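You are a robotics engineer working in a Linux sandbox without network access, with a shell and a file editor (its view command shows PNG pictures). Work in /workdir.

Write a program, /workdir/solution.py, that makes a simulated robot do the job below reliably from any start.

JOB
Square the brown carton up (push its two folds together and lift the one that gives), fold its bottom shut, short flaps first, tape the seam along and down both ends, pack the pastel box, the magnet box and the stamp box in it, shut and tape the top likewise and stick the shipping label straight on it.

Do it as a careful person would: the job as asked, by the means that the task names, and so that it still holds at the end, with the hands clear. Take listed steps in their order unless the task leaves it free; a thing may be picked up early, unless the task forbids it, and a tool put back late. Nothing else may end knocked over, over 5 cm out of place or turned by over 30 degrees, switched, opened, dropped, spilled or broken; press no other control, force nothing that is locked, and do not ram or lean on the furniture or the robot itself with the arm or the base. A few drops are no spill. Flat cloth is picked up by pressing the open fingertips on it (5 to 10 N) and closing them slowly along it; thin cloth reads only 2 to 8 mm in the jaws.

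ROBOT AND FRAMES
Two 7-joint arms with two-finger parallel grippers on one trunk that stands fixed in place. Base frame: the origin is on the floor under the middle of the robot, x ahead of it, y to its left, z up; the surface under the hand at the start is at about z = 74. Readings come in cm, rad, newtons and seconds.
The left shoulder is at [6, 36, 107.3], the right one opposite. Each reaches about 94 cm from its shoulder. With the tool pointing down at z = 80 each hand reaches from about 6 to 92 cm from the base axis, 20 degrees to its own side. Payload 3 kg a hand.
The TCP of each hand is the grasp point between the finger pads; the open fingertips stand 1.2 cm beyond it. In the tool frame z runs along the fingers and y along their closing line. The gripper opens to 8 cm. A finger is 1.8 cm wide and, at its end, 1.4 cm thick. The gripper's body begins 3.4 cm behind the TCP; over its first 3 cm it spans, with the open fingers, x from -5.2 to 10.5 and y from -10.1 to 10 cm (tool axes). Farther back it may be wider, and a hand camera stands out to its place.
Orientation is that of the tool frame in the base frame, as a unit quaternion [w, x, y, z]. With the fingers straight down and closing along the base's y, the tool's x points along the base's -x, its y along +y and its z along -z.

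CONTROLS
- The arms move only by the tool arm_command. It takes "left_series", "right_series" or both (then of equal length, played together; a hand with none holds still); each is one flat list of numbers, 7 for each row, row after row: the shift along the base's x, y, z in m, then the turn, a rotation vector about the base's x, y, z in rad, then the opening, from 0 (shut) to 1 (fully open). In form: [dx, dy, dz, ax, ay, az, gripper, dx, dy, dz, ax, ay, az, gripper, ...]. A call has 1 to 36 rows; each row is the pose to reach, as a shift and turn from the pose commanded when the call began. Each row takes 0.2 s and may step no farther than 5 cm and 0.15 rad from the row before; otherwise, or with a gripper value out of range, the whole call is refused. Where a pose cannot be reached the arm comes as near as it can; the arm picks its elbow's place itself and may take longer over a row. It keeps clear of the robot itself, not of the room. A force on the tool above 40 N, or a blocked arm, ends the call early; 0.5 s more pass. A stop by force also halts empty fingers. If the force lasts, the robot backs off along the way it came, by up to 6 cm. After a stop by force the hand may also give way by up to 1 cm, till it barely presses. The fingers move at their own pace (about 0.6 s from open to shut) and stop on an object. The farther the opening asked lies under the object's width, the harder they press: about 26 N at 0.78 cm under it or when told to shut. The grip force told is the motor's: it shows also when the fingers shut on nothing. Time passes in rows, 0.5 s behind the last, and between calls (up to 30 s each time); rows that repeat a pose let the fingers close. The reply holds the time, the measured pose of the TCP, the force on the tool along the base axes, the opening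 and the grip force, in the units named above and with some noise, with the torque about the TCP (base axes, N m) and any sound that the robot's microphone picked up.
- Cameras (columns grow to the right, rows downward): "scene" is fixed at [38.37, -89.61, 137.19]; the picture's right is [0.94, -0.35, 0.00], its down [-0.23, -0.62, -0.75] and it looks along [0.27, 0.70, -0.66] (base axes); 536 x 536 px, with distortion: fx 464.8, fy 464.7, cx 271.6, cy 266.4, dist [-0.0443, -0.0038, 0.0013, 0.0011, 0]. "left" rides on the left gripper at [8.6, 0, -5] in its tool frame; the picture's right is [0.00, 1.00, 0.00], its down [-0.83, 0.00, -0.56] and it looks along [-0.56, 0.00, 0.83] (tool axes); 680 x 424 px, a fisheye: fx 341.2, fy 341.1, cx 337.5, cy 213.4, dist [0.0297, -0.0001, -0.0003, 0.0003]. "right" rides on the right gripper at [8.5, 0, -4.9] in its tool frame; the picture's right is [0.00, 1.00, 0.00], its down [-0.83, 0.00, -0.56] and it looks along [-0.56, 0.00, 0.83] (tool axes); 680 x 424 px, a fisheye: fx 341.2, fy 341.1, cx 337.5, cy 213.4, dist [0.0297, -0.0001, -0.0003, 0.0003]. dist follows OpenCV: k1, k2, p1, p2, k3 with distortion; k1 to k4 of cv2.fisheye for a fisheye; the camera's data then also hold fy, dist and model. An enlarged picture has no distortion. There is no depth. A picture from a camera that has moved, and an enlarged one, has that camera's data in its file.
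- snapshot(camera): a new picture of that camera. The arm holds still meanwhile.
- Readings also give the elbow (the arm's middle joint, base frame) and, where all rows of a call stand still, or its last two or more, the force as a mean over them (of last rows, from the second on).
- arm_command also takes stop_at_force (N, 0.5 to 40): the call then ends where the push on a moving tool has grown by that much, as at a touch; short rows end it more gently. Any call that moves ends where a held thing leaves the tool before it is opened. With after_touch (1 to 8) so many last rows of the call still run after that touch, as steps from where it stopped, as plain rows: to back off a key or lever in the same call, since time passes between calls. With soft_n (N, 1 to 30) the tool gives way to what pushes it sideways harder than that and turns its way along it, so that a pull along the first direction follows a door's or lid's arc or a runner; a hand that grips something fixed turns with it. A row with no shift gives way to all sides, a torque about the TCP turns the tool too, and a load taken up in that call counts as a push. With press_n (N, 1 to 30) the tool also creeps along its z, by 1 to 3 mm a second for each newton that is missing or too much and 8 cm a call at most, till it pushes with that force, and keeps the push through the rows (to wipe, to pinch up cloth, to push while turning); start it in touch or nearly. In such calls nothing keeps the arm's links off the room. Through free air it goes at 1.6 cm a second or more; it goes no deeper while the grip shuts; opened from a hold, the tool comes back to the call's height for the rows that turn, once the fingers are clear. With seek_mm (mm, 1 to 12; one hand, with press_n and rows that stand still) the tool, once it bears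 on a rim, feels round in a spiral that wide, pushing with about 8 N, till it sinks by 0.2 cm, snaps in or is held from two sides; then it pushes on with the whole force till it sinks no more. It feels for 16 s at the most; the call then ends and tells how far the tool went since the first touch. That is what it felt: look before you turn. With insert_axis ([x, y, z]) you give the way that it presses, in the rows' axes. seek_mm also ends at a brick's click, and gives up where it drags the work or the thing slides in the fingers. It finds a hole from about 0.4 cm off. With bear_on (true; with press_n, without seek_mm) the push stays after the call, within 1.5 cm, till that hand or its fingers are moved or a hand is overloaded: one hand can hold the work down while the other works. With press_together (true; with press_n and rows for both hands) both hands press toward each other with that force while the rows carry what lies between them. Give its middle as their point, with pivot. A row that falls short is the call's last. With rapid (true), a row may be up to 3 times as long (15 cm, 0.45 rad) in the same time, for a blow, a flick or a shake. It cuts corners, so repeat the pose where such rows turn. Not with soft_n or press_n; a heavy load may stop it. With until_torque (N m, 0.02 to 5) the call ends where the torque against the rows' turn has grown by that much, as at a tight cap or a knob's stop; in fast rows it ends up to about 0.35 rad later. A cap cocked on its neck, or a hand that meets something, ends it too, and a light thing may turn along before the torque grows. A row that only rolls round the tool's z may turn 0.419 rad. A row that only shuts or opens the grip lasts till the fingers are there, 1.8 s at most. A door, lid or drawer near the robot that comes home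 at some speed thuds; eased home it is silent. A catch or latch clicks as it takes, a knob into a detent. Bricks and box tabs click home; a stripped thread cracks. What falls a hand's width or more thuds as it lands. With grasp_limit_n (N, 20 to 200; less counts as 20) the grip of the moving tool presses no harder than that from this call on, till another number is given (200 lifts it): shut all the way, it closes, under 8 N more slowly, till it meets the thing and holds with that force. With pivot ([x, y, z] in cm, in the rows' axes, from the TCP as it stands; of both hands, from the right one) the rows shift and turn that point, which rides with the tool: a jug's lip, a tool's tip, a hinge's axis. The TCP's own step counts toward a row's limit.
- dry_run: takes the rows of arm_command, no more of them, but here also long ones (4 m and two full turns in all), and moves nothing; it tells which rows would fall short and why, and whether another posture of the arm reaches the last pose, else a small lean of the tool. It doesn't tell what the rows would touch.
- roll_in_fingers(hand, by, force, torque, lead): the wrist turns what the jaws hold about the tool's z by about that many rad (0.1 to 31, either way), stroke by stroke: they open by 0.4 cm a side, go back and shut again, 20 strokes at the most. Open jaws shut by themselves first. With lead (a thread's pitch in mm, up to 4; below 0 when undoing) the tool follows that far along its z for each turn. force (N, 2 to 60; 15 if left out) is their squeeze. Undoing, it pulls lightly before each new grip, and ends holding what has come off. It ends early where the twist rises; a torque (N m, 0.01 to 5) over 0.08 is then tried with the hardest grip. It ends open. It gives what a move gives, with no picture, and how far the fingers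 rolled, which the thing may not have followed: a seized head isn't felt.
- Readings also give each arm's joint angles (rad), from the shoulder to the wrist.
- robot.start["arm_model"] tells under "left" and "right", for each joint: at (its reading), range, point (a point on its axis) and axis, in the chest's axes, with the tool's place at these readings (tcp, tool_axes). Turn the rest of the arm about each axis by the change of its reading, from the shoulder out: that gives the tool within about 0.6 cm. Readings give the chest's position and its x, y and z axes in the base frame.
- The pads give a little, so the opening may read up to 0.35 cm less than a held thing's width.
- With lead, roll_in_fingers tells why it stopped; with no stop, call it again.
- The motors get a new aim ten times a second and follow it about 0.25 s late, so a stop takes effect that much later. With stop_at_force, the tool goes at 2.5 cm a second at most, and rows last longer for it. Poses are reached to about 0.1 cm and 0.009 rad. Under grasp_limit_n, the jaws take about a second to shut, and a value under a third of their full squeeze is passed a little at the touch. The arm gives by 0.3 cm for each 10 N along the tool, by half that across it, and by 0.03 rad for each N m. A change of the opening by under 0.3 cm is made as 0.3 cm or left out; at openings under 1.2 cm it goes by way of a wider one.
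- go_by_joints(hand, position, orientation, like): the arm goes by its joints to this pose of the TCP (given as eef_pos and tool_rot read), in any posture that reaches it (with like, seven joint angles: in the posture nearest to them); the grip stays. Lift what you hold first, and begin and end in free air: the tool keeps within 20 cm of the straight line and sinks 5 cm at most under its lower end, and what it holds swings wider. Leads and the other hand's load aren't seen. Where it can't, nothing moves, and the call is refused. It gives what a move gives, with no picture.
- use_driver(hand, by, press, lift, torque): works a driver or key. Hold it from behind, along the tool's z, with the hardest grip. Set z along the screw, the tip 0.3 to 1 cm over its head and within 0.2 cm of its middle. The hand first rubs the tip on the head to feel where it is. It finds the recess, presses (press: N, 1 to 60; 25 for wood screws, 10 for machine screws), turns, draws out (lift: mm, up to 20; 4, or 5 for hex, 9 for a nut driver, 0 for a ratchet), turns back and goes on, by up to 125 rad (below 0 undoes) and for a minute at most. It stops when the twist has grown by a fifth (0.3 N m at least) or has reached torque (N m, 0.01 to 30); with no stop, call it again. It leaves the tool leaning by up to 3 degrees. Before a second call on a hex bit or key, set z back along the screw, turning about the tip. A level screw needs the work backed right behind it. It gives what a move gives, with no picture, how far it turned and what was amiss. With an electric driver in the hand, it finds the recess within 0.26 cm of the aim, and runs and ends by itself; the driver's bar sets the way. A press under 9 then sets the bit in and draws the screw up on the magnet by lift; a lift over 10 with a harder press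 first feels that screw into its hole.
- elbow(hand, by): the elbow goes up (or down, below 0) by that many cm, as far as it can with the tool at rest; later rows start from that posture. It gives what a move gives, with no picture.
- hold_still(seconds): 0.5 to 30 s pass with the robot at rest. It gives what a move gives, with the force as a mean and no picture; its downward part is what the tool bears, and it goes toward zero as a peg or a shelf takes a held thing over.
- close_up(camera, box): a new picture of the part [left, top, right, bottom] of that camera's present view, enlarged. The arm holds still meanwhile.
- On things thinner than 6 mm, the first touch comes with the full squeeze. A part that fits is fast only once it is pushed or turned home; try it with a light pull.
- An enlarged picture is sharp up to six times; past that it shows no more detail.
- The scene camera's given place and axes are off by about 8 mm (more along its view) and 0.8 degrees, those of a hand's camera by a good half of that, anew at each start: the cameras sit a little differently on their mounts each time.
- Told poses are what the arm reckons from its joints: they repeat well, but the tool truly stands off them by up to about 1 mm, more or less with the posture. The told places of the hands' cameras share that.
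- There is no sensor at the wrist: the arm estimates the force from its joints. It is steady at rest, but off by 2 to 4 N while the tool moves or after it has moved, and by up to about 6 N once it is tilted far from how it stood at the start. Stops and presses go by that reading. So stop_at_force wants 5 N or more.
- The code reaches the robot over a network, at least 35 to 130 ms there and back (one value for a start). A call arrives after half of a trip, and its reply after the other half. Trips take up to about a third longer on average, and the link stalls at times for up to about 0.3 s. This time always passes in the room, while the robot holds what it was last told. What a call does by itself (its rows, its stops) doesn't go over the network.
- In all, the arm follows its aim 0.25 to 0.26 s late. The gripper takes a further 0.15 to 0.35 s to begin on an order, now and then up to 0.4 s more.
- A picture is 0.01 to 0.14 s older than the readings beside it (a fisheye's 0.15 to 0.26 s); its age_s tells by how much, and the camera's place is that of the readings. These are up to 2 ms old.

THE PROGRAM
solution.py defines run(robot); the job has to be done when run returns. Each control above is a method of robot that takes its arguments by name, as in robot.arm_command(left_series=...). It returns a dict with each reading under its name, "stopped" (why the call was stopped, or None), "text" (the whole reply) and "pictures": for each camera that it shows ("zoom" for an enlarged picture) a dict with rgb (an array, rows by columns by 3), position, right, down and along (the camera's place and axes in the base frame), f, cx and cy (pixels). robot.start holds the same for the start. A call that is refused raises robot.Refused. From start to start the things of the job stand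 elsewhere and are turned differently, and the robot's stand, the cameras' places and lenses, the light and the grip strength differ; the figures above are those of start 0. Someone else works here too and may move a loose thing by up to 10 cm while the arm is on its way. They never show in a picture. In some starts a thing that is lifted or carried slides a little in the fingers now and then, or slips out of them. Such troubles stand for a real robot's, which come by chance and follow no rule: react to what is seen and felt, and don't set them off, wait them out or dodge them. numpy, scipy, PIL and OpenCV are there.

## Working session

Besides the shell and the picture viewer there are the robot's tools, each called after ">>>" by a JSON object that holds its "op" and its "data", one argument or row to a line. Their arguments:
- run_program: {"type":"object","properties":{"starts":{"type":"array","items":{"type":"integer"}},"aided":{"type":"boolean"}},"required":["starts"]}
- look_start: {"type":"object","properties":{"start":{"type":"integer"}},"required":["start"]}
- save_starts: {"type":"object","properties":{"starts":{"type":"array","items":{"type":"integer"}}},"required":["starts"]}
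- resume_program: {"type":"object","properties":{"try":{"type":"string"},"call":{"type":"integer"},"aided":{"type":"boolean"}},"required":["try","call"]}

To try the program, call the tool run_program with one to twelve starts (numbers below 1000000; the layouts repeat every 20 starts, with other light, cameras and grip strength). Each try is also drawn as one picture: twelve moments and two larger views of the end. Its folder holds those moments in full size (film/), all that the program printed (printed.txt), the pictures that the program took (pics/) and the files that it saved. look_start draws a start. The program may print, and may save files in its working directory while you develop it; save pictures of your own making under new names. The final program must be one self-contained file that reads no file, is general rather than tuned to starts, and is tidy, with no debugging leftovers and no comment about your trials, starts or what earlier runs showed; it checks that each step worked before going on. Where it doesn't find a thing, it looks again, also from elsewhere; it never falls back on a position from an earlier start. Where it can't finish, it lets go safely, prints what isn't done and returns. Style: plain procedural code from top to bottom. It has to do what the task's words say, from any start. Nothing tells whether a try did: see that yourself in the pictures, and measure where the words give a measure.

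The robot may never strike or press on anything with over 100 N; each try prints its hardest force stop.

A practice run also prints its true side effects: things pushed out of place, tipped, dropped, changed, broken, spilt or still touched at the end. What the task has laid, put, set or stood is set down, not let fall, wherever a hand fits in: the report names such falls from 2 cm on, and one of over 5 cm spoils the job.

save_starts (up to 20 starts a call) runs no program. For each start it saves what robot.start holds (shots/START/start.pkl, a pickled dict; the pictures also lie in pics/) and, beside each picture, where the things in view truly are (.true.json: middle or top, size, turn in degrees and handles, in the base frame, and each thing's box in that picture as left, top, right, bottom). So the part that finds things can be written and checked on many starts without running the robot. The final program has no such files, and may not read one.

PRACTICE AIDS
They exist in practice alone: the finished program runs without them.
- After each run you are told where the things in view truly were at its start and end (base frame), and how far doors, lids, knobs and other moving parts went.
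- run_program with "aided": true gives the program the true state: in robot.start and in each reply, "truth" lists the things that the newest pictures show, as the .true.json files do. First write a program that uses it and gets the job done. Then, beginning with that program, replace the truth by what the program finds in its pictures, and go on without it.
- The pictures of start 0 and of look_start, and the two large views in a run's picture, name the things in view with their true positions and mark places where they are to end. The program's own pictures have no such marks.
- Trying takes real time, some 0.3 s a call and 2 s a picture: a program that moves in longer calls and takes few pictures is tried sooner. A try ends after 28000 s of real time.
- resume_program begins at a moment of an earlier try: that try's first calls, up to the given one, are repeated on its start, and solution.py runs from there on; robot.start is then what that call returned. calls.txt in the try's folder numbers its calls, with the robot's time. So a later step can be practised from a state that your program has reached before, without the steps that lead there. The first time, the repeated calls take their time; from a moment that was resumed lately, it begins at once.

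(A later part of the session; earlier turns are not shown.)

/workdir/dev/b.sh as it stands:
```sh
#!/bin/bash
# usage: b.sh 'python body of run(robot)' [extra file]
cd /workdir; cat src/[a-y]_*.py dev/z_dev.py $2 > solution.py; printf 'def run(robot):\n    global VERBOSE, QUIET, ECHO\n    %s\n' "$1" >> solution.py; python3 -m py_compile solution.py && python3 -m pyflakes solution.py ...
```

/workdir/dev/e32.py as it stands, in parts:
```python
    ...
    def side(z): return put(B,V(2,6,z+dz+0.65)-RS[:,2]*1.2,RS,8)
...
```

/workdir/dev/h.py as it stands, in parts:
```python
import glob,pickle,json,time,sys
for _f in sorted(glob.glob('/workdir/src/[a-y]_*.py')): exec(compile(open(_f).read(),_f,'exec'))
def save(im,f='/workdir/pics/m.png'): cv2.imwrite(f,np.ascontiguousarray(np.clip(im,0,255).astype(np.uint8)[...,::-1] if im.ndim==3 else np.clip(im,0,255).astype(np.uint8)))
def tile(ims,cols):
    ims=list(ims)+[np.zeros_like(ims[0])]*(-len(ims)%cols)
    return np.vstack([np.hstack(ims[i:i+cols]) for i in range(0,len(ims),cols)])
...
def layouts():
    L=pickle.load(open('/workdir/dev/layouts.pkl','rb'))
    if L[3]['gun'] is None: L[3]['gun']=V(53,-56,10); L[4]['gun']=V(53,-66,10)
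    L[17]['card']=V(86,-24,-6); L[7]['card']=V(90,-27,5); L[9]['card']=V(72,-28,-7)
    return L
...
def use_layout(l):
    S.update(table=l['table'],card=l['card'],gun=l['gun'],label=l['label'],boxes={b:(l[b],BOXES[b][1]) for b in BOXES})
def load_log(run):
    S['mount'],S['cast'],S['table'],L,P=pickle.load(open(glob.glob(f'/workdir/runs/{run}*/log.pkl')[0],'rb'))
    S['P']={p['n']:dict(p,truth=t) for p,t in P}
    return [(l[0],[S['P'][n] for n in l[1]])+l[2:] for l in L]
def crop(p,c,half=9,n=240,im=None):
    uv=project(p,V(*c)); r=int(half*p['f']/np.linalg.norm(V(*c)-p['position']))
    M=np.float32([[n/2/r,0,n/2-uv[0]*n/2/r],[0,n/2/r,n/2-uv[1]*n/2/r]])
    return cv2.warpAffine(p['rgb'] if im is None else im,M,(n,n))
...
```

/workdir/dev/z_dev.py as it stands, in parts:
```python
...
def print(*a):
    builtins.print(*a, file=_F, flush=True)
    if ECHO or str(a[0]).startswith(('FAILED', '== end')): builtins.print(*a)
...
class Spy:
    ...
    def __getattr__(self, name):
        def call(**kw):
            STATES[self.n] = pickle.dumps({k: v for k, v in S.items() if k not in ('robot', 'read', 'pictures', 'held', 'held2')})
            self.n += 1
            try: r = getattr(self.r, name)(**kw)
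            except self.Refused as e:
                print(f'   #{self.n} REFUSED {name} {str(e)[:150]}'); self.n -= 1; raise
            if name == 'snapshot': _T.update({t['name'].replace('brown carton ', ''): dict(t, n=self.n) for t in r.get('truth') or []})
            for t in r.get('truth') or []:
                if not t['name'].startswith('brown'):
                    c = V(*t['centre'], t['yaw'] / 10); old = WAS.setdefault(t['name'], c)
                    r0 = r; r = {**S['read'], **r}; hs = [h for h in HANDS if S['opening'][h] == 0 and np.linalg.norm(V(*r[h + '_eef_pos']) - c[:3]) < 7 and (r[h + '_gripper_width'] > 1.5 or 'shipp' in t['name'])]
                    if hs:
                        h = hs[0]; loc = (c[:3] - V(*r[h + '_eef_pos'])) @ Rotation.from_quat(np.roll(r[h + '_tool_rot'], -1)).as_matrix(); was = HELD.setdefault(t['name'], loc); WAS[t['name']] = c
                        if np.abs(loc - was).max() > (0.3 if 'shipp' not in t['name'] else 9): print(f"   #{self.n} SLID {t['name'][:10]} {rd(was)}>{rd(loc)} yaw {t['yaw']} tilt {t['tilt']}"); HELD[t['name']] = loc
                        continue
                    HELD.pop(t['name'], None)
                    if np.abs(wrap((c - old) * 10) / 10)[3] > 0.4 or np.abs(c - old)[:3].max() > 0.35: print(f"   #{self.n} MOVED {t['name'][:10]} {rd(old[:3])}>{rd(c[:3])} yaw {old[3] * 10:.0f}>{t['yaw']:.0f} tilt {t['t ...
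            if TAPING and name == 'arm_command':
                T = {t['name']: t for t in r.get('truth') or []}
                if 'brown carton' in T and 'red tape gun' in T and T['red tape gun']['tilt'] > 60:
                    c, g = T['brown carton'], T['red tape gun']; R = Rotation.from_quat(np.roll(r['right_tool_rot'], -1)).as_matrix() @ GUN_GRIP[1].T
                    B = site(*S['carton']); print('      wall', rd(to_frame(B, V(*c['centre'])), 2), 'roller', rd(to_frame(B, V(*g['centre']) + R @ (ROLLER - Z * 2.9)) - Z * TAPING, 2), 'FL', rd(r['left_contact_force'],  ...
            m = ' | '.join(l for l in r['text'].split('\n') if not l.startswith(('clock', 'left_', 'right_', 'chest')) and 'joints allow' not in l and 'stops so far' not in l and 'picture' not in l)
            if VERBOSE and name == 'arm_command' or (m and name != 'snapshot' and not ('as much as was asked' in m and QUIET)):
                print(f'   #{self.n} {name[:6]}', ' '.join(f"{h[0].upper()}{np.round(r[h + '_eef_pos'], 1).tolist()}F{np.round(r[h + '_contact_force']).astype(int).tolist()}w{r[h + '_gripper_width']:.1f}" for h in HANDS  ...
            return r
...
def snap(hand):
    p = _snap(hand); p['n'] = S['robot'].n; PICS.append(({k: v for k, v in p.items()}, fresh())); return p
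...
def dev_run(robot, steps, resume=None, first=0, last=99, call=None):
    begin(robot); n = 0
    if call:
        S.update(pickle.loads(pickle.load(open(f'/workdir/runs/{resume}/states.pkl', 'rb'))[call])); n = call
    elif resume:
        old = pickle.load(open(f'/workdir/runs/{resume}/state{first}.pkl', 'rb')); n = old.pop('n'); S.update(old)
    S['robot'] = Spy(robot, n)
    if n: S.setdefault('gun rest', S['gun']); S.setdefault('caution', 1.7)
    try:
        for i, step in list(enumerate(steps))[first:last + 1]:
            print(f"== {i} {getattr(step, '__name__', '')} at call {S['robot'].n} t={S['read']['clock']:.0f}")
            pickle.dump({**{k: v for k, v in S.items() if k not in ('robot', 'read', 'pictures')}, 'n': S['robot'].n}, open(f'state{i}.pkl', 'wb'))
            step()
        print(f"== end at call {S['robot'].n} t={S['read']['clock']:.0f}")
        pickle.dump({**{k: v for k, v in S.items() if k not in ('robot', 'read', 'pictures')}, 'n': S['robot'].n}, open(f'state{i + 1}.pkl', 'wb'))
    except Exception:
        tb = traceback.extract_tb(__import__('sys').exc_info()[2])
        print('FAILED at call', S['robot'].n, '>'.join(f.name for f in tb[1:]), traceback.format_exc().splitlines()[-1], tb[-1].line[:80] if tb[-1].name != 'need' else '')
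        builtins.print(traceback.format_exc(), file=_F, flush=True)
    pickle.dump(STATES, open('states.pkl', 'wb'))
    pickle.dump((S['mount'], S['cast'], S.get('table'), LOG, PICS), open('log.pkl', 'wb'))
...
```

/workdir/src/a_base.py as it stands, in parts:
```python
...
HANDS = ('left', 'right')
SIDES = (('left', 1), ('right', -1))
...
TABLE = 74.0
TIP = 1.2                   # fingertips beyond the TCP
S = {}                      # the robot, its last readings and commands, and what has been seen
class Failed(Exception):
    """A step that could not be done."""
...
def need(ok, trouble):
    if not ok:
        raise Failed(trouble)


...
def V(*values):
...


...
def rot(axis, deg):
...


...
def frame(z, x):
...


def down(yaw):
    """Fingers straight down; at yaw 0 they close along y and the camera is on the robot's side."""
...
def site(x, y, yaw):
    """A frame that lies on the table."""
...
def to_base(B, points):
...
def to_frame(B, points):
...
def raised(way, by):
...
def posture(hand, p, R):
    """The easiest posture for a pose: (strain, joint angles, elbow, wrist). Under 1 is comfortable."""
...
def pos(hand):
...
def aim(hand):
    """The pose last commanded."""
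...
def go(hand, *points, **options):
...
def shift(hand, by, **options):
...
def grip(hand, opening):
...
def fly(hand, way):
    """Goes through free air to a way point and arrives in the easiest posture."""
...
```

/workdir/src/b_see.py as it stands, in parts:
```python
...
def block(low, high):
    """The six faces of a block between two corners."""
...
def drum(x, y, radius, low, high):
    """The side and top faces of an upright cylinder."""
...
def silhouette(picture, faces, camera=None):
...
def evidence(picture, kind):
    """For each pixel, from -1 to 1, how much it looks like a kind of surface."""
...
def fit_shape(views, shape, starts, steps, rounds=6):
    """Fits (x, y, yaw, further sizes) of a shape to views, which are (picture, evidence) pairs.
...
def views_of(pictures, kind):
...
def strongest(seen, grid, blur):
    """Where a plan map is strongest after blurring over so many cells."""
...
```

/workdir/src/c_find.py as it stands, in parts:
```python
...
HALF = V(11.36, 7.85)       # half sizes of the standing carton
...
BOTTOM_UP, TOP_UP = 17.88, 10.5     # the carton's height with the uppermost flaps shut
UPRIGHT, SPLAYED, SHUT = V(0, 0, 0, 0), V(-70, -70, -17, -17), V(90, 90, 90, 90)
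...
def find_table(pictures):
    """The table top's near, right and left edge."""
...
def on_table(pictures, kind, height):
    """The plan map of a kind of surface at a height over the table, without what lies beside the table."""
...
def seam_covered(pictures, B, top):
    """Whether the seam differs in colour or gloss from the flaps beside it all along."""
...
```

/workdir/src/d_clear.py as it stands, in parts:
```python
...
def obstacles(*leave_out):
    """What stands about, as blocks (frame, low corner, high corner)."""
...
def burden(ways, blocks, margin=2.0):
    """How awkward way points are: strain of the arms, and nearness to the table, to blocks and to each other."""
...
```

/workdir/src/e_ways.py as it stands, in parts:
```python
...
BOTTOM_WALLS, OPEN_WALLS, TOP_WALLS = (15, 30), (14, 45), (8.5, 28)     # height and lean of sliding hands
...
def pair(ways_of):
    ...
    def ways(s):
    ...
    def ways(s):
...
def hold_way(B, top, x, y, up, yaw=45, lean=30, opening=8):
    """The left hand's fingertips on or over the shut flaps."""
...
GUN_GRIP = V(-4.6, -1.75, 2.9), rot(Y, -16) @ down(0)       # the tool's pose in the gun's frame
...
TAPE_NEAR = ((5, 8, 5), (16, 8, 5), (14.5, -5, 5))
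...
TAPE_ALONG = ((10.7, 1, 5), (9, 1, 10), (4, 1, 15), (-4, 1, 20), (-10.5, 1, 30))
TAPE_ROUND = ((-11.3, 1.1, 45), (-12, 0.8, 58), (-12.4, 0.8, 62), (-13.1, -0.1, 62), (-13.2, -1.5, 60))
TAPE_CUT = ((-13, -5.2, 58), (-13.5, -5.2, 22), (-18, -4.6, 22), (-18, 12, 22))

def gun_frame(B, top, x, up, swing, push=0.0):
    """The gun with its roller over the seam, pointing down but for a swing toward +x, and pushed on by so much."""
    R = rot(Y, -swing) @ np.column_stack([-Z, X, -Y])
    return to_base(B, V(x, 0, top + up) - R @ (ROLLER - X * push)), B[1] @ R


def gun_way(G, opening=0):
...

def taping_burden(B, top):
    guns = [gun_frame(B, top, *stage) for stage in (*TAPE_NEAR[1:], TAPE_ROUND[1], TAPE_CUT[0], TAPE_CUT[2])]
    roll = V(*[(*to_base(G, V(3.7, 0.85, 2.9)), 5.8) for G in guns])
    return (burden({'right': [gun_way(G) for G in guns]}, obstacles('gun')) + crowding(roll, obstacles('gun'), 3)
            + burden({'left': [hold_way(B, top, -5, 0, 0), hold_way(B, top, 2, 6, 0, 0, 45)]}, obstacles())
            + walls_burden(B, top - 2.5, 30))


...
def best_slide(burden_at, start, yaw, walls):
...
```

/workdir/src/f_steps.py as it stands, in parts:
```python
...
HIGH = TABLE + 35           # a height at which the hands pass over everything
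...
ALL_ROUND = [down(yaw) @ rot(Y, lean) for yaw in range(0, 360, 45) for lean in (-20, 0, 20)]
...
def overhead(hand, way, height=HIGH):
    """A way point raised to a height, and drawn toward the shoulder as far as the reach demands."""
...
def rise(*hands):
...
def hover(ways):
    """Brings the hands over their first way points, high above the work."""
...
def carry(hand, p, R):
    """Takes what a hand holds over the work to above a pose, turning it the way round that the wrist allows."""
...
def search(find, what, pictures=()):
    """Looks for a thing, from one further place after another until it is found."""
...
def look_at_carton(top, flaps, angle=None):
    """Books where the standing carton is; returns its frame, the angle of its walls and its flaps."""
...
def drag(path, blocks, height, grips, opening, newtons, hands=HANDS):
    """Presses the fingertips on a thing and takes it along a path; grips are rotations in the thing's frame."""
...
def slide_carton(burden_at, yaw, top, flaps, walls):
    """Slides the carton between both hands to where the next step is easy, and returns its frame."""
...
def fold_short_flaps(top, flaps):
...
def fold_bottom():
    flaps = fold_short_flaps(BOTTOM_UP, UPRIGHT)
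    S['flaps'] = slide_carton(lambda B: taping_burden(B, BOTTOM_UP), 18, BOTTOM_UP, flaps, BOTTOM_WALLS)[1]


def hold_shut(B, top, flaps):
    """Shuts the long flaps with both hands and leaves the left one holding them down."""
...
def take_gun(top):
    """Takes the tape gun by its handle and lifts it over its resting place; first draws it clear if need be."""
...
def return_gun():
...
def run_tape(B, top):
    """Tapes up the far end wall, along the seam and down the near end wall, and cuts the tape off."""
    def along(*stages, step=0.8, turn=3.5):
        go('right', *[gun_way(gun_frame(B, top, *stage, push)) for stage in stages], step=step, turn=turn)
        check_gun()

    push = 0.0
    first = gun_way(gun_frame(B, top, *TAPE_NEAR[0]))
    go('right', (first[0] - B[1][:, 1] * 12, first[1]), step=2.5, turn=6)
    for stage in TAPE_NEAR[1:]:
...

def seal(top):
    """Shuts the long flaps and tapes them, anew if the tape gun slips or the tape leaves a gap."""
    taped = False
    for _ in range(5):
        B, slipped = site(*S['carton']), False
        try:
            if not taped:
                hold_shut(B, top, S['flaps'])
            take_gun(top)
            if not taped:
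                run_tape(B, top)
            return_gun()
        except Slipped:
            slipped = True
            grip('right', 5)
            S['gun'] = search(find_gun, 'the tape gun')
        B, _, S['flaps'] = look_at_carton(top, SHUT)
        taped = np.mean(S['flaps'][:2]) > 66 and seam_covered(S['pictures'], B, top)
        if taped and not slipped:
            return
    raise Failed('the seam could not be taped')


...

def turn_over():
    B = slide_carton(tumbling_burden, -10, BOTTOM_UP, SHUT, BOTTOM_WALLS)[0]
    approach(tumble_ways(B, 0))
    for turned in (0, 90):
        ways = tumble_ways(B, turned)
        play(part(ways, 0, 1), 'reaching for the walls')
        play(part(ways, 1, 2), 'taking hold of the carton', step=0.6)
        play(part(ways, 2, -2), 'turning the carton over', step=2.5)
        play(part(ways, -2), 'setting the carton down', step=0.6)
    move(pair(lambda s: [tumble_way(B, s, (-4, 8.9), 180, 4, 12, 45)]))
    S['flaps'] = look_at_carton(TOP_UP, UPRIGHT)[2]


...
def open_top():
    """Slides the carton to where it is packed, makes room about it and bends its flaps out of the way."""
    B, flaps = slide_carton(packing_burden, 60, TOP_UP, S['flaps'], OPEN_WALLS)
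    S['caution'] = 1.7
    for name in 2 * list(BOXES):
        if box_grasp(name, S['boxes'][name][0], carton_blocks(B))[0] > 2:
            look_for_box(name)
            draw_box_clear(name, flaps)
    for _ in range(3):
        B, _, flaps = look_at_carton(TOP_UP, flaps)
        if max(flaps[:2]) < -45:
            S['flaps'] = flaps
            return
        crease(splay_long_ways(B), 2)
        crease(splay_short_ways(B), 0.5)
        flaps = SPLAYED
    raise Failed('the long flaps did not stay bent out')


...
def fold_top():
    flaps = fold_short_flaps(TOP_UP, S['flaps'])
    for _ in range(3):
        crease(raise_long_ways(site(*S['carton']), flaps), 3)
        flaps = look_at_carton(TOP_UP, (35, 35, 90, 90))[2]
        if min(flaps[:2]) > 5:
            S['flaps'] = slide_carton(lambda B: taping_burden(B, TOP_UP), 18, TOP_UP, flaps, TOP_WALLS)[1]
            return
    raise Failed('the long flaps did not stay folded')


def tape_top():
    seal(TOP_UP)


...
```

View /workdir/pics/m.png

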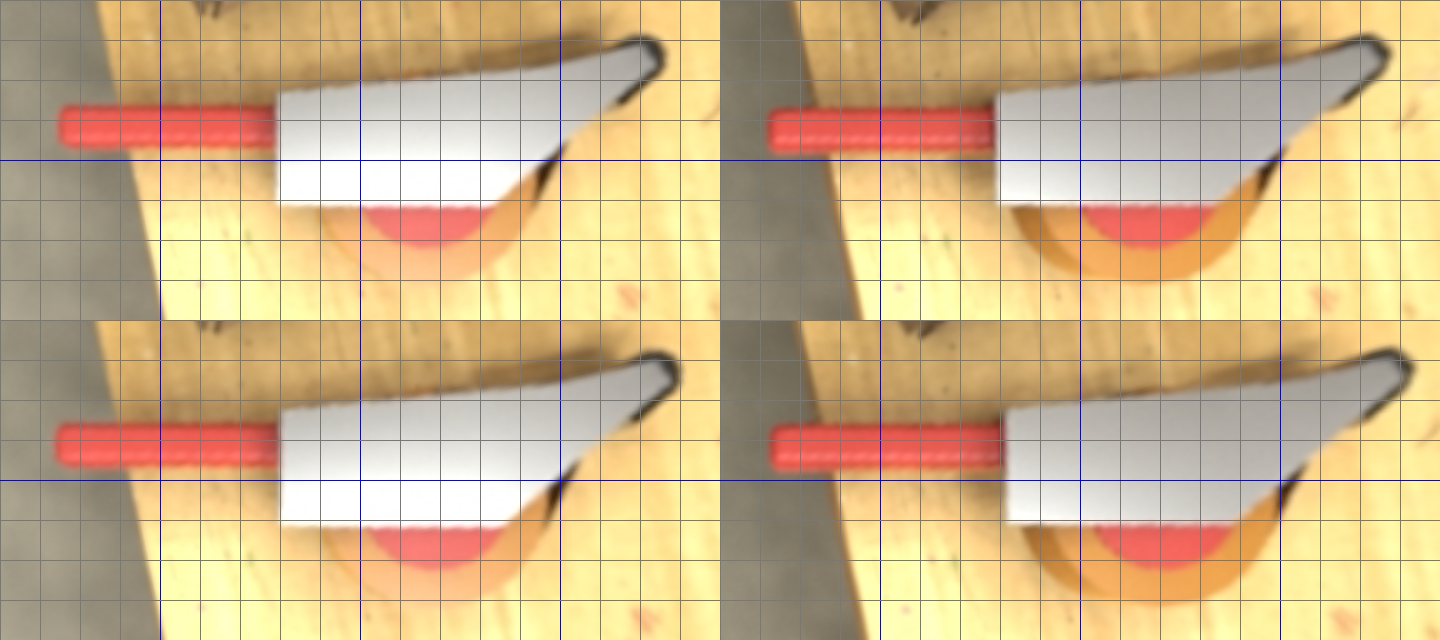

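```bash
cd /workdir; cat > dev/ed.py <<'E'
def sub(f,a,b,n=1):
    f='/workdir/src/'+f+'.py'; s=open(f).read()
    assert s.count(a)>=1 and (n==0 or s.count(a)==n),(f,a,s.count(a))
    open(f,'w').write(s.replace(a,b))
E
cd dev; python3 - <<'E'
from ed import sub
sub('a_base','''def site(x, y, yaw):
    """A frame that lies on the table."""
    return V(x, y, TABLE), rot(Z, yaw)
''','''def site(x, y, yaw, face=1):
    """A frame that lies on the table; with face -1 it is mirrored, as for a thing on its other side."""
    return V(x, y, TABLE), rot(Z, yaw) * V(1, face, 1)
''')
sub('a_base','''def tips_at(B, point, R, opening=None):
    """The way point that puts the fingertips at a point; point and R are given in the frame B."""
    return to_base(B, point - R[:, 2] * TIP), B[1] @ R, opening
''','''def way_in(B, point, R, opening=None):
    """The way point for a pose of the tool in the frame B. In a mirrored frame the two fingers change places."""
    return to_base(B, point), B[1] @ R * V(1, np.sign(np.linalg.det(B[1])), 1), opening


def tips_at(B, point, R, opening=None):
    """The way point that puts the fingertips at a point of the frame B."""
    return way_in(B, point - R[:, 2] * TIP, R, opening)
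''')
sub('a_base','''    """Goes through free air to a way point and arrives in the easiest posture."""''','''    """Goes through free air to a way point, in the easiest posture; tells whether it got there."""''')
sub('a_base','''    need(go(hand, way), 'the %s hand did not get to %s' % (hand, np.round(p)))
''','''    return go(hand, way)
''')
sub('c_find','''def gun_shape():
    return np.vstack([block((-15.1, -2.8, 1.7), (-2.4, -0.8, 4.4)), drum(3.65, 0.85, 3.6, 5.35, 5.45)])


def find_gun(pictures):
    x, y, _ = strongest(*on_table(pictures, 'red', 5.5), 4)
    starts = [(*(V(x, y, 0) - rot(Z, yaw) @ V(3.7, 0.85, 0))[:2], yaw) for yaw in range(-180, 180, 10)]
    place, fill = fit_shape(views_of(pictures, 'red'), gun_shape, starts, (1, 1, 4))
    return place if fill > 0.5 else None
''','''def lying_gun(x, y, yaw, face):
    """The tape gun's frame. It lies flat on its side plate (face 1), or on its roll with the handle tipped down."""
    p, R = site(x, y, yaw, face)
    return (p, R) if face > 0 else (p + R @ V(0.25, 0, -0.2), R @ rot(Y, -4.7))


def gun_shape(face):
    """What shows red of the tape gun: its handle and its hub, both partly hidden when the side plate is up."""
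    if face > 0:
        return np.vstack([block((-15.1, -2.8, 1.7), (-2.4, -0.8, 4.4)), drum(3.65, 0.85, 3.6, 5.35, 5.45)])
    faces = np.vstack([block((-15.1, -2.8, 1.7), (-4.4, -0.8, 4.4)), block((1.4, 2.5, 5.2), (5.9, 3.9, 5.3))])
    return to_frame(site(0, 0, 0), to_base(lying_gun(0, 0, 0, face), faces))


def find_gun(pictures):
    """The tape gun's (x, y, yaw, face); its x runs from the handle to the roller."""
    x, y, _ = strongest(*on_table(pictures, 'red', 5), 4)
    for face, marks in ((1, [(3.7, 0.85)]), (-1, [(-12, 1.8), (-9.5, 1.8), (-7, 1.8), (3.7, -3.2)])):
        starts = [(*(V(x, y, 0) - rot(Z, yaw) @ V(*mark, 0))[:2], yaw) for yaw in range(-180, 180, 10) for mark in marks]
        shape = gun_shape(face)
        place, fill = fit_shape(views_of(pictures, 'red'), lambda: shape, starts, (1, 1, 4))
        if fill > 0.6:
            return V(*place, face)
    return None
''')
sub('e_ways','''GUN_GRIP = V(-4.6, -1.75, 2.9), rot(Y, -16) @ down(0)       # the tool's pose in the gun's frame
ROLLER, HUB = V(14.1, -5.0, 2.9), V(3.65, 0.85, 5.45)
''','''ROLLER, HUB = V(14.1, -5.0, 2.9), V(3.65, 0.85, 5.45)       # in the tape gun's frame
''')
sub('e_ways','''    return to_base(G, GUN_GRIP[0]), G[1] @ GUN_GRIP[1], opening
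''','''    """The fingers round the gun's handle, as near its head as the side plate allows."""
    return way_in(G, V(-4.6 if np.linalg.det(G[1]) > 0 else -5.8, -1.75, 2.9), rot(Y, -16) @ down(0), opening)
''')
sub('f_steps','''    """Brings the hands over their first way points, high above the work."""
    rise(*ways)
    for hand, points in ways.items():
        fly(hand, overhead(hand, points[0]))
''','''    """Brings the hands over their first way points, high above the work; if the arms meet, they first draw apart."""
    rise(*ways)
    order = sorted(ways, key=lambda h: -np.linalg.norm(ways[h][0][0] - pos(HANDS[h == 'left'])))
    for _ in range(2):
        if all([fly(hand, overhead(hand, ways[hand][0], height)) for hand in order]):
            return
        for hand, s in SIDES:
            if aim(hand)[0][2] > HIGH - 4:
                fly(hand, (V(40, s * 45, HIGH), down(0)))
    raise Failed('the hands did not get over their work')
''')
sub('f_steps','def hover(ways):','def hover(ways, height=HIGH):')
sub('f_steps','''    rise(*HANDS)
    for (hand, s), y in zip(SIDES, (6, -42)):
        fly(hand, (V(x, y, z), rot(Z, s * yaw) @ rot(Y, tilt) @ down(0), 8))
''','''    hover(pair(lambda s: [(V(x, s * 24 - 18, z), rot(Z, s * yaw) @ rot(Y, tilt) @ down(0), 8)]), z)
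''')
sub('f_steps','''    rest = gun_way(site(*S['gun rest']))
    blocks = obstacles('gun') + [(site(*S['carton']), (*-HALF, 0), (*HALF, top + 3))]
    for attempt in range(6):
        G = site(*S['gun'])
        hover({'right': [(to_base(G, V(-10 - 3 * (attempt % 3), 0, 0)), G[1] @ down(0), 5)]})
        place = find_gun([snap('right')])
        if place is None:
            continue
        S['gun'], G = place, site(*place)
        way, back = gun_way(G, 5), V(*(S['gun rest'] - place)[:2], 0)
        if np.linalg.norm(back) > 4 and burden({'right': [way]}, blocks, 1.5) > 1.5:
            back *= min(1, 12 / np.linalg.norm(back))
            hub = V(*to_base(G, HUB)[:2], place[2])
            drag([hub + back * t for t in np.linspace(0, 1, 9)], blocks, HUB[2], ALL_ROUND, 3.5, 9, ['right'])
            S['gun'] = place + back
            continue
''','''    blocks = obstacles('gun') + [(site(*S['carton']), (*-HALF, 0), (*HALF, top + 3))]
    for attempt in range(6):
        hover({'right': [way_in(site(*S['gun']), X * (-10 - 3 * (attempt % 3)), down(0), 5)]})
        place = find_gun([snap('right')])
        if place is None:
            continue
        S['gun'], G = place, lying_gun(*place)
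        way, back = gun_way(G, 5), V(*(S['gun rest'] - place)[:2], 0)
        if np.linalg.norm(back) > 4 and burden({'right': [way]}, blocks, 1.5) > 1.5:
            back *= min(1, 12 / np.linalg.norm(back))
            hub = to_base(G, HUB)
            drag([V(*hub[:2], place[2]) + back * t for t in np.linspace(0, 1, 9)], blocks, hub[2] - TABLE, ALL_ROUND, 3.5, 9, ['right'])
            S['gun'] = place + V(*back, 0)
            continue
''')
sub('f_steps',"carry('right', *rest[:2])","carry('right', *gun_way(lying_gun(*S['gun rest'][:3], place[3]))[:2])")
sub('f_steps','''    way = gun_way(site(*S['gun rest']))
    go('right', raised(way, 22)''','''    S['gun'] = V(*S['gun rest'][:3], S['gun'][3])
    way = gun_way(lying_gun(*S['gun']))
    go('right', raised(way, 22)''')
sub('f_steps','''    shift('right', Z * 10)
    S['gun'] = S['gun rest']
''','''    shift('right', Z * 10)
''')
sub('f_steps','''        B, slipped = site(*S['carton']), False
''','''        face, slipped = S['gun'][3], False
        B = site(*S['carton'] + V(0, 0, 90 - 90 * face), face)
''')
sub('f_steps','''    """Shuts the long flaps and tapes them, anew if the tape gun slips or the tape leaves a gap."""''','''    """Shuts the long flaps and tapes them, anew if the tape gun slips or the tape leaves a gap.

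    With the gun lying on its other face, all is done mirrored, from the near end to the far one.
    """''')
E
sed -i "s/ @ GUN_GRIP\[1\].T/ @ (rot(Y, -16) @ down(0) * V(1, S['gun'][3], 1)).T/; s/    if n: S.setdefault('gun rest', S\['gun'\]); S.setdefault('caution', 1.7)/    if n: S.setdefault('gun rest', S['gun']); S.setdefault('caution', 1.7); S['gun'], S['gun rest'] = (V(*S[k], 1)[:4] for k in ('gun', 'gun rest'))/" z_dev.py
cat > t2.py <<'E'
from h import *
for run in ('071_start7','071_start19','071_start5','065_start8','061_start12','061_start3'):
    L=load_log(run); S['table']=find_table(list(S['P'].values())[:6])
    for name,pics,a,k,r,T in L:
        if name=='find_gun':
            t0=time.time()
            t=T.get('red tape gun'); q=find_gun(pics)
            fills=[]
            print(run,len(pics),None if q is None else np.round(q,1),t and (t['centre'],t['yaw'],t['tilt']),round(time.time()-t0,1))
# mirrored reach
for y in (-18,-23,-28):
  for top in (BOTTOM_UP,TOP_UP):
    for face in (1,-1):
        B=site(57,y,18+90-90*face,face)
        print(y,top,face,[round(posture('right',*gun_way(gun_frame(B,top,*st))[:2])[0],1) for st in TAPE_NEAR+TAPE_ALONG+TAPE_ROUND+TAPE_CUT],[round(posture('left',*w[:2])[0],1) for w in (hold_way(B,top,-5,0,0),hold_way(B,top,2,6,0,0,45))])
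E
python3 t2.py
```

```text
071_start7 6 [ 62.7 -55.3  10.    1. ] ([62.9, -55.6, 76.9], 10.0, 0) 1.2
071_start7 1 [ 62.9 -55.4   9.9   1. ] None 0.2
071_start7 2 None ([53.3, -42.9, 76.7], -12.0, 175) 0.8
071_start7 4 None ([53.3, -42.9, 76.7], -12.0, 175) 1.6
071_start7 4 None ([53.3, -42.9, 76.7], -12.0, 175) 1.7
071_start7 4 [ 53.6 -42.9 -12.2  -1. ] ([53.3, -42.9, 76.7], -12.0, 175) 1.5
071_start19 6 [ 63.1 -60.7  10.1   1. ] ([62.9, -60.6, 76.9], 10.0, 0) 1.1
071_start19 1 [ 63.  -60.6  10.2   1. ] None 0.2
071_start19 2 [ 59.1 -64.   41.1   1. ] None 0.4
071_start19 1 [ 59.1 -64.   41.    1. ] None 0.2
071_start5 6 [ 48.2 -50.5  10.    1. ] ([47.9, -50.6, 76.9], 10.0, 0) 0.9
071_start5 1 [ 48.3 -50.5  10.4   1. ] None 0.2
065_start8 6 [ 63.1 -60.1   9.9   1. ] ([62.9, -60.6, 76.9], 10.0, 0) 1.1
065_start8 1 [ 63.1 -60.3  10.1   1. ] None 0.2
061_start12 6 [ 48.  -60.3  10.2   1. ] ([47.9, -60.6, 76.9], 10.0, 0) 0.9
061_start12 1 [ 48.  -60.4  10.    1. ] None 0.2
061_start3 6 [ 52.8 -55.5  10.2   1. ] ([52.9, -55.6, 76.9], 10.0, 0) 1.1
061_start3 1 [ 52.8 -55.5  10.    1. ] None 0.2
061_start3 1 [ 52.8 -55.4   9.9   1. ] None 0.2
-18 17.88 1 [0.2, 0.2, 0.2, 0.2, 0.2, 0.2, 0.2, 0.1, 0.2, 0.7, 0.9, 1.1, 1.0, 0.9, 0.1, 0.1, 0.1] [0.0, 0.2]
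-18 17.88 -1 [0.1, 0.1, 0.1, 0.1, 0.2, 0.1, 0.1, 0.2, np.float64(53.5), np.float64(58.0), np.float64(59.5), np.float64(60.2), np.float64(59.8), np.float64(59.1), 0.1, np.float64(51.0), np.float64(53.6)] [0.0, 0.3]
-18 10.5 1 [0.2, 0.2, 0.2, 0.2, 0.2, 0.2, 0.2, 0.1, 0.2, 0.7, 0.9, 0.9, 0.8, 0.6, 0.2, 0.1, 0.1] [0.1, 0.3]
-18 10.5 -1 [0.1, 0.1, 0.1, 0.1, 0.1, 0.1, 0.1, 0.1, np.float64(53.3), np.float64(58.2), np.float64(59.8), np.float64(60.5), np.float64(60.2), np.float64(59.8), 0.1, np.float64(50.8), np.float64(52.0)] [0.0, 0.3]
-23 17.88 1 [0.2, 0.2, 0.1, 0.1, 0.1, 0.1, 0.1, 0.1, 0.1, 0.2, 0.3, 0.4, 0.4, 0.3, 0.1, 0.1, 0.1] [0.0, 0.2]
-23 17.88 -1 [0.2, 0.1, 0.1, 0.1, 0.2, 0.1, 0.1, 0.2, np.float64(53.2), np.float64(57.7), np.float64(59.1), np.float64(59.8), np.float64(59.4), np.float64(58.7), 0.1, np.float64(50.7), np.float64(53.4)] [0.0, 0.2]
-23 10.5 1 [0.1, 0.2, 0.1, 0.1, 0.1, 0.1, 0.1, 0.1, 0.1, 0.2, 0.3, 0.4, 0.3, 0.2, 0.3, 0.1, 0.1] [0.0, 0.3]
-23 10.5 -1 [0.1, 0.1, 0.1, 0.3, 0.1, 0.1, 0.1, 0.1, np.float64(53.0), np.float64(57.8), np.float64(59.4), np.float64(60.1), np.float64(59.8), np.float64(59.4), 0.1, np.float64(50.6), np.float64(51.8)] [0.0, 0.3]
-28 17.88 1 [0.1, 0.2, 0.1, 0.1, 0.1, 0.1, 0.2, 0.1, 0.1, 0.1, 0.1, 0.1, 0.1, 0.1, 0.1, 0.1, 0.1] [0.0, 0.2]
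-28 17.88 -1 [0.2, 0.1, 0.1, 0.1, 0.1, 0.1, 0.1, 0.2, np.float64(53.2), np.float64(57.6), np.float64(59.0), np.float64(59.7), np.float64(59.3), np.float64(58.6), 0.1, np.float64(50.7), np.float64(53.4)] [2.2, 0.2]
-28 10.5 1 [0.1, 0.1, 0.1, 0.1, 0.1, 0.1, 0.1, 0.1, 0.1, 0.1, 0.1, 0.1, 0.2, 0.1, 0.1, 0.1, 0.1] [0.0, 0.2]
-28 10.5 -1 [0.1, 0.1, 0.1, 0.1, 0.1, 0.1, 0.1, 0.1, np.float64(53.0), np.float64(57.8), np.float64(59.3), np.float64(60.0), np.float64(59.7), np.float64(59.3), 0.1, np.float64(50.6), np.float64(51.8)] [2.6, 0.2]
```

```bash
cd /workdir/dev; python3 - <<'E'
from ed import sub
sub('e_ways','''    """The fingers round the gun's handle, as near its head as the side plate allows."""
    return way_in(G, V(-4.6 if np.linalg.det(G[1]) > 0 else -5.8, -1.75, 2.9), rot(Y, -16) @ down(0), opening)
''','''    """The fingers round the gun's handle; a mirrored gun is taken behind its side plate, with the wrist turned about."""
    along, yaw = (-4.6, 0) if np.linalg.det(G[1]) > 0 else (-5.8, 180)
    return way_in(G, V(along, -1.75, 2.9), rot(Y, -16) @ down(yaw), opening)
''')
E
sed -i "s/rot(Y, -16) @ down(0) \* V/rot(Y, -16) @ down(90 - 90 * S['gun'][3]) * V/" z_dev.py
cat > t2.py <<'E'
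from h import *
for y in (-18,-28):
  for top in (BOTTOM_UP,):
    for face in (1,-1):
        B=site(57,y,18+90-90*face,face)
        ps=[posture('right',*gun_way(gun_frame(B,top,*st))[:2]) for st in TAPE_NEAR+TAPE_ALONG+TAPE_ROUND+TAPE_CUT]
        print(y,top,face,[round(float(p[0]),1) for p in ps],[round(float(p[1][6]),1) for p in ps if p[1] is not None])
for face in (1,-1):
  for xy in ((63,-55),(48,-60),(68,-55)):
    print(face,xy,[(yaw,round(float(p[0]),1),p[1] is not None and round(float(p[1][6]),1)) for yaw in (-150,-100,-50,-20,10,40,70,100,140,180) for p in [posture('right',*gun_way(lying_gun(*xy,yaw,face))[:2])]])
L=load_log('071_start7'); S['table']=find_table(list(S['P'].values())[:6])
for name,pics,a,k,r,T in L:
    if name=='find_gun' and pics[0]['n']>190:
        print(strongest(*on_table(pics,'red',5),4), fit_shape(views_of(pics,'red'),lambda:gun_shape(-1),[(53.3,-42.9,-12)],(1,1,4)))
E
python3 t2.py
```

```text
-18 17.88 1 [0.2, 0.2, 0.2, 0.2, 0.2, 0.2, 0.2, 0.1, 0.2, 0.7, 0.9, 1.1, 1.0, 0.9, 0.1, 0.1, 0.1] [1.0, 1.2, 1.0, 1.0, 0.8, 0.7, 0.5, 0.3, -0.1, -0.5, -0.6, -0.6, -0.6, -0.6, 0.3, 0.3, 0.7]
-18 17.88 -1 [0.1, 0.1, 0.1, 0.1, 0.2, 0.1, 0.1, 0.2, 53.5, 58.0, 59.5, 60.2, 59.8, 59.1, 0.1, 51.0, 53.6] [-2.0, -2.1, -2.4, -2.2, -2.1, -2.0, -1.7, -1.4, -1.6]
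-28 17.88 1 [0.1, 0.2, 0.1, 0.1, 0.1, 0.1, 0.2, 0.1, 0.1, 0.1, 0.1, 0.1, 0.1, 0.1, 0.1, 0.1, 0.1] [1.0, 1.2, 0.9, 1.0, 0.8, 0.6, 0.4, 0.2, -0.2, -0.5, -0.6, -0.7, -0.6, -0.7, 0.2, 0.2, 0.5]
-28 17.88 -1 [0.2, 0.1, 0.1, 0.1, 0.1, 0.1, 0.1, 0.2, 53.2, 57.6, 59.0, 59.7, 59.3, 58.6, 0.1, 50.7, 53.4] [-2.1, -2.2, -2.4, -2.3, -2.2, -2.0, -1.8, -1.4, -1.6]
1 (63, -55) [(-150, 0.4, -3.4), (-100, 0.1, 1.8), (-50, 0.0, 0.8), (-20, 0.0, 0.0), (10, 0.0, -0.9), (40, 0.0, -1.6), (70, 0.0, -2.0), (100, 0.0, -2.4), (140, 0.0, -2.8), (180, 0.0, -3.3)]
1 (48, -60) [(-150, 0.3, -3.4), (-100, 0.1, 1.8), (-50, 0.0, 0.3), (-20, 0.0, -0.2), (10, 0.1, -0.9), (40, 0.1, -2.0), (70, 0.0, -2.3), (100, 0.0, -2.6), (140, 0.0, -3.0), (180, 0.0, -3.4)]
1 (68, -55) [(-150, 0.6, -3.4), (-100, 0.0, 1.8), (-50, 0.0, 1.0), (-20, 0.0, 0.0), (10, 0.0, -0.9), (40, 0.0, -1.5), (70, 0.0, -1.9), (100, 0.0, -2.3), (140, 0.0, -2.8), (180, 0.0, -3.3)]
-1 (63, -55) [(-150, 0.0, -0.6), (-100, 0.0, -1.1), (-50, 0.1, -2.2), (-20, 0.0, -3.1), (10, 0.1, -3.4), (40, 0.1, 1.3), (70, 0.0, 1.0), (100, 0.0, 0.7), (140, 0.0, 0.2), (180, 0.0, -0.3)]
-1 (48, -60) [(-150, 0.0, -0.6), (-100, 0.1, -1.0), (-50, 0.1, -2.7), (-20, 0.6, 1.0), (10, 0.1, -3.3), (40, 0.1, 0.9), (70, 0.0, 0.7), (100, 0.0, 0.5), (140, 0.0, 0.1), (180, 0.0, -0.3)]
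-1 (68, -55) [(-150, 0.0, -0.6), (-100, 0.0, -1.1), (-50, 0.1, -2.0), (-20, 0.0, -3.0), (10, 0.1, 1.8), (40, 0.1, 1.4), (70, 0.0, 1.1), (100, 0.0, 0.7), (140, 0.0, 0.3), (180, 0.0, -0.3)]
[ 43.5 -38.   79. ] (array([ 53.175 , -42.8375, -12.25  ]), 0.5584674126917063)
[ 43.5 -38.5  79. ] (array([ 53.05   , -42.80625, -12.125  ]), 0.3390655475466695)
[ 44.  -38.5  79. ] (array([ 53.20625, -42.8375 , -12.5    ]), 0.3869737130374448)
[ 44.5 -38.5  79. ] (array([ 53.3    , -42.93125, -12.875  ]), 0.7622733057055557)
```

```bash
cd /workdir/dev; cat > t2.py <<'E'
from h import *
L=load_log('071_start7'); S['table']=find_table(list(S['P'].values())[:6])
ps=[p for p in S['P'].values() if p['n']>190]
ims=[]
for p in ps:
    e=evidence(p,'red'); m=silhouette(p,to_base(site(53.3,-42.9,-12),gun_shape(-1)))
    im=p['rgb'].copy(); im[(m>0)&(e<0)]=(0,0,255); im[(m==0)&(e>0)]=(0,255,0)
    ims.append(crop(p,V(50,-42,77),16,260,im)); print(p['hand'],m.sum(),round(float((m*e).sum()/m.sum()),2))
save(tile(ims,4))
E
python3 t2.py
```

```text
left 1306 -0.05
right 1551 0.97
left 1427 -0.8
right 1748 0.9
left 1420 0.08
right 1858 0.95
left 0 nan
right 1875 0.91/workdir/dev/t2.py:8: RuntimeWarning: invalid value encountered in divide
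  ims.append(crop(p,V(50,-42,77),16,260,im)); print(p['hand'],m.sum(),round(float((m*e).sum()/m.sum()),2))
```

View /workdir/pics/m.png

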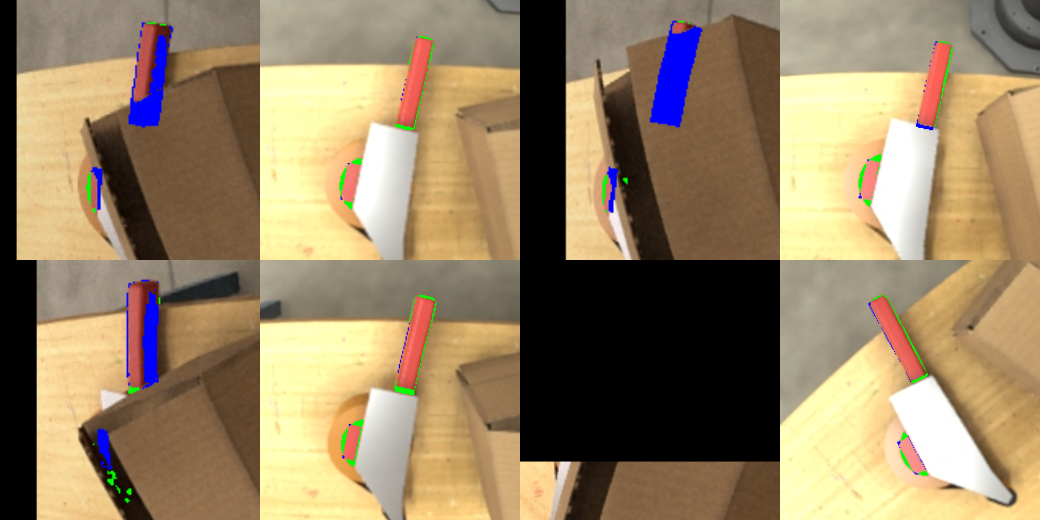

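```bash
cd /workdir/dev; python3 - <<'E'
from ed import sub
import re
sub('c_find','''    x, y, _ = strongest(*on_table(pictures, 'red', 5), 4)
    for face''','''    pictures = [p for p in pictures if p['hand'] == 'right']
    x, y, _ = strongest(*on_table(pictures, 'red', 5), 4)
    for face''')
f='/workdir/src/f_steps.py'; s=open(f).read()
a=s.index('def seal(top):'); b=s.index('def turn_over():')
s=s[:a]+'''def fetch_gun(top):
    """Finds the tape gun where it has fallen and lays it back in its place."""
    for _ in range(3):
        grip('right', 5)
        S['gun'] = search(find_gun, 'the tape gun')
        try:
            take_gun(top)
            return return_gun()
        except Slipped:
            pass
    raise Failed('the tape gun keeps slipping')


def seal(top, walls):
    """Shuts the long flaps and tapes them, anew if the tape gun slips or the tape leaves a gap."""
    face = None
    for _ in range(4):
        if face != S['gun'][3]:
            face = S['gun'][3]
            S['flaps'] = slide_carton(lambda B: taping_burden(B, top), 18 * face, top, S['flaps'], walls)[1]
        B, laid = taping_frame(site(*S['carton'])), False
        hold_shut(B, top, S['flaps'])
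        try:
            take_gun(top)
            run_tape(B, top)
            laid = True
            return_gun()
        except Slipped:
            fetch_gun(top)
        B, _, S['flaps'] = look_at_carton(top, SHUT)
        if laid and np.mean(S['flaps'][:2]) > 66 and seam_covered(S['pictures'], B, top):
            return
    raise Failed('the seam could not be taped')


def tape_bottom():
    seal(BOTTOM_UP, BOTTOM_WALLS)


'''+s[b:]
open(f,'w').write(s)
sub('f_steps','''    flaps = fold_short_flaps(BOTTOM_UP, UPRIGHT)
    S['flaps'] = slide_carton(lambda B: taping_burden(B, BOTTOM_UP), 18, BOTTOM_UP, flaps, BOTTOM_WALLS)[1]
''','''    S['flaps'] = fold_short_flaps(BOTTOM_UP, UPRIGHT)
''')
sub('f_steps','''            S['flaps'] = slide_carton(lambda B: taping_burden(B, TOP_UP), 18, TOP_UP, flaps, TOP_WALLS)[1]
''','''            S['flaps'] = flaps
''')
sub('f_steps','seal(TOP_UP)','seal(TOP_UP, TOP_WALLS)')
sub('f_steps','''"""Tapes up the far end wall, along the seam and down the near end wall, and cuts the tape off."""''','''"""Tapes up the end wall at +x, along the seam and down the other end wall, and cuts the tape off."""''')
sub('e_ways','''def gun_frame(B, top''','''def taping_frame(B):
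    """The carton's frame, mirrored end for end if the gun lies on its other face and so tapes the other way."""
    return B[0], B[1] * V(S['gun'][3], 1, 1)


def gun_frame(B, top''')
sub('e_ways','''def taping_burden(B, top):
    guns = [gun_frame(B, top''','''def taping_burden(B, top):
    A = taping_frame(B)
    guns = [gun_frame(A, top''')
sub('e_ways','''[hold_way(B, top, -5, 0, 0), hold_way(B, top, 2, 6, 0, 0, 45)]''','''[hold_way(A, top, -5, 0, 0), hold_way(A, top, 2, 6, 0, 0, 45)]''')
E
cat > t2.py <<'E'
from h import *
L=load_log('071_start7'); S['table']=find_table(list(S['P'].values())[:6])
for name,pics,a,k,r,T in L:
    if name=='find_gun': print(find_gun(pics))
for n,l in layouts().items():
    if n%3: continue
    use_layout(l); S['gun']=V(*l['gun'],-1)
    q=best_slide(lambda B: taping_burden(B,BOTTOM_UP),V(max(57,l['table'][0]+12),-23,18),-18,BOTTOM_WALLS)[-1]
    print(n,np.round(q),round(taping_burden(site(*q),BOTTOM_UP),1),round(taping_burden(site(*q),TOP_UP),1))
E
python3 t2.py; cd ..; grep -n "^==" runs/071_start7/log.txt; dev/b.sh 'ECHO=False; dev_run(robot,STEPS)'; grep -n "hover\|rise" src/f_steps.py | wc -l
```

```text
[ 62.72256226 -55.29208485  10.           1.        ]
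[ 62.87881226 -55.41708485   9.875        1.        ]
[ 53.25512632 -42.85643209 -12.          -1.        ]
[ 53.19262632 -42.85643209 -12.          -1.        ]
[ 53.19262632 -42.82518209 -11.875       -1.        ]
[ 53.23060693 -42.79731164 -12.125       -1.        ]
0 [ 58. -27. -20.] 59.1 60.1
3 [ 53. -17. -18.] 0.6 17.4
6 [ 52. -15. -30.] 0.2 18.1
9 [ 50. -16. -36.] 0.4 2.8
12 [ 52. -21. -36.] 54.4 62.5
15 [ 54. -16. -18.] 0.2 3.3
18 [ 56. -17. -10.] 0.0 7.1
1:== 0 survey at call 0 t=0
7:== 1 open_carton at call 23 t=26
16:== 2 stand_up at call 75 t=116
18:== 3 square_up at call 85 t=138
24:== 4 fold_bottom at call 129 t=203
28:== 5 tape_bottom at call 164 t=263
13
```

```bash
cd /workdir/dev; cat > t2.py <<'E'
from h import *
for n,l in layouts().items():
    use_layout(l); S['gun']=V(*l['gun'],1)
    x0=min(max(57,l['table'][0]+12),l['card'][0]-14)
    q0=best_slide(lambda B: taping_burden(B,BOTTOM_UP),V(x0,-23,60),18,BOTTOM_WALLS)[-1]
    S['gun'][3]=-1; out=[]
    for top,walls,st in ((BOTTOM_UP,BOTTOM_WALLS,q0),(TOP_UP,TOP_WALLS,V(x0,-23,58))):
        q=best_slide(lambda B: taping_burden(B,top),st,-25,walls)[-1]
        A=taping_frame(site(*q))
        st=[round(float(posture('right',*gun_way(gun_frame(A,top,*s))[:2])[0])) for s in (*TAPE_NEAR[1:], *TAPE_ROUND, *TAPE_CUT)]
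        out.append(f"{np.round(q)} {taping_burden(site(*q),top):.1f} {max(st)}")
    print(n,round(l['table'][0]),round(l['card'][0]),np.round(q0),out)
E
python3 t2.py
```

```text
0 42 87 [ 61. -23.  14.] ['[ 61. -27. -25.] 63.2 51', '[ 61. -27. -27.] 62.3 2']
1 40 86 [ 57. -23.  18.] ['[ 54. -16. -17.] 0.2 1', '[ 55. -16. -17.] 0.3 1']
2 48 92 [ 61. -22.  16.] ['[ 62. -18. -23.] 57.0 3', '[ 61. -22. -25.] 59.1 2']
3 30 76 [ 57. -23.  18.] ['[ 55. -15. -21.] 0.9 1', '[ 52. -16. -29.] 0.6 1']
4 32 77 [ 58. -23.  18.] ['[ 58. -24. -25.] 58.3 1', '[ 56. -26. -31.] 60.4 1']
5 28 74 [ 57. -23.  18.] ['[ 52. -16. -27.] 0.3 1', '[ 51. -18. -27.] 1.5 2']
6 28 72 [ 57. -23.  18.] ['[ 52. -16. -29.] 0.4 1', '[ 49. -17. -35.] 1.1 2']
7 42 90 [ 57. -23.  18.] ['[ 56. -14. -15.] 0.0 0', '[ 56. -17. -11.] 1.3 51']
8 42 84 [ 57. -23.  18.] ['[ 58. -18. -25.] 55.3 0', '[ 58. -20. -23.] 55.5 1']
9 26 72 [ 57. -23.  18.] ['[ 50. -16. -35.] 0.2 1', '[ 49. -17. -37.] 1.1 2']
10 38 82 [ 59. -24.  18.] ['[ 60. -29. -27.] 63.7 2', '[ 60. -30. -29.] 64.7 1']
11 28 67 [ 52. -24.  20.] ['[ 50. -17. -33.] 0.5 1', '[ 48. -18. -37.] 2.4 2']
12 24 68 [ 53. -24.  20.] ['[ 52. -21. -33.] 54.0 1', '[ 45. -24. -25.] 5.2 4']
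13 48 90 [ 61. -22.  16.] ['[ 62. -18. -23.] 57.0 3', '[ 61. -22. -25.] 59.1 2']
14 42 88 [ 58. -23.  18.] ['[ 58. -25. -19.] 58.7 51', '[ 59. -26. -23.] 59.6 2']
15 32 80 [ 57. -23.  18.] ['[ 54. -16. -17.] 0.2 1', '[ 52. -16. -29.] 0.6 1']
16 28 69 [ 54. -24.  18.] ['[ 49. -19. -29.] 1.5 2', '[ 47. -18. -37.] 2.0 2']
17 46 86 [ 61. -23.  14.] ['[ 61. -21. -23.] 58.2 3', '[ 60. -24. -29.] 61.0 1']
18 36 84 [ 56. -23.  18.] ['[ 54. -17. -19.] 0.4 1', '[ 54. -15. -23.] 0.2 1']
19 42 90 [ 57. -23.  18.] ['[ 55. -18.  -9.] 0.0 2', '[ 56. -17. -11.] 1.3 51']
```

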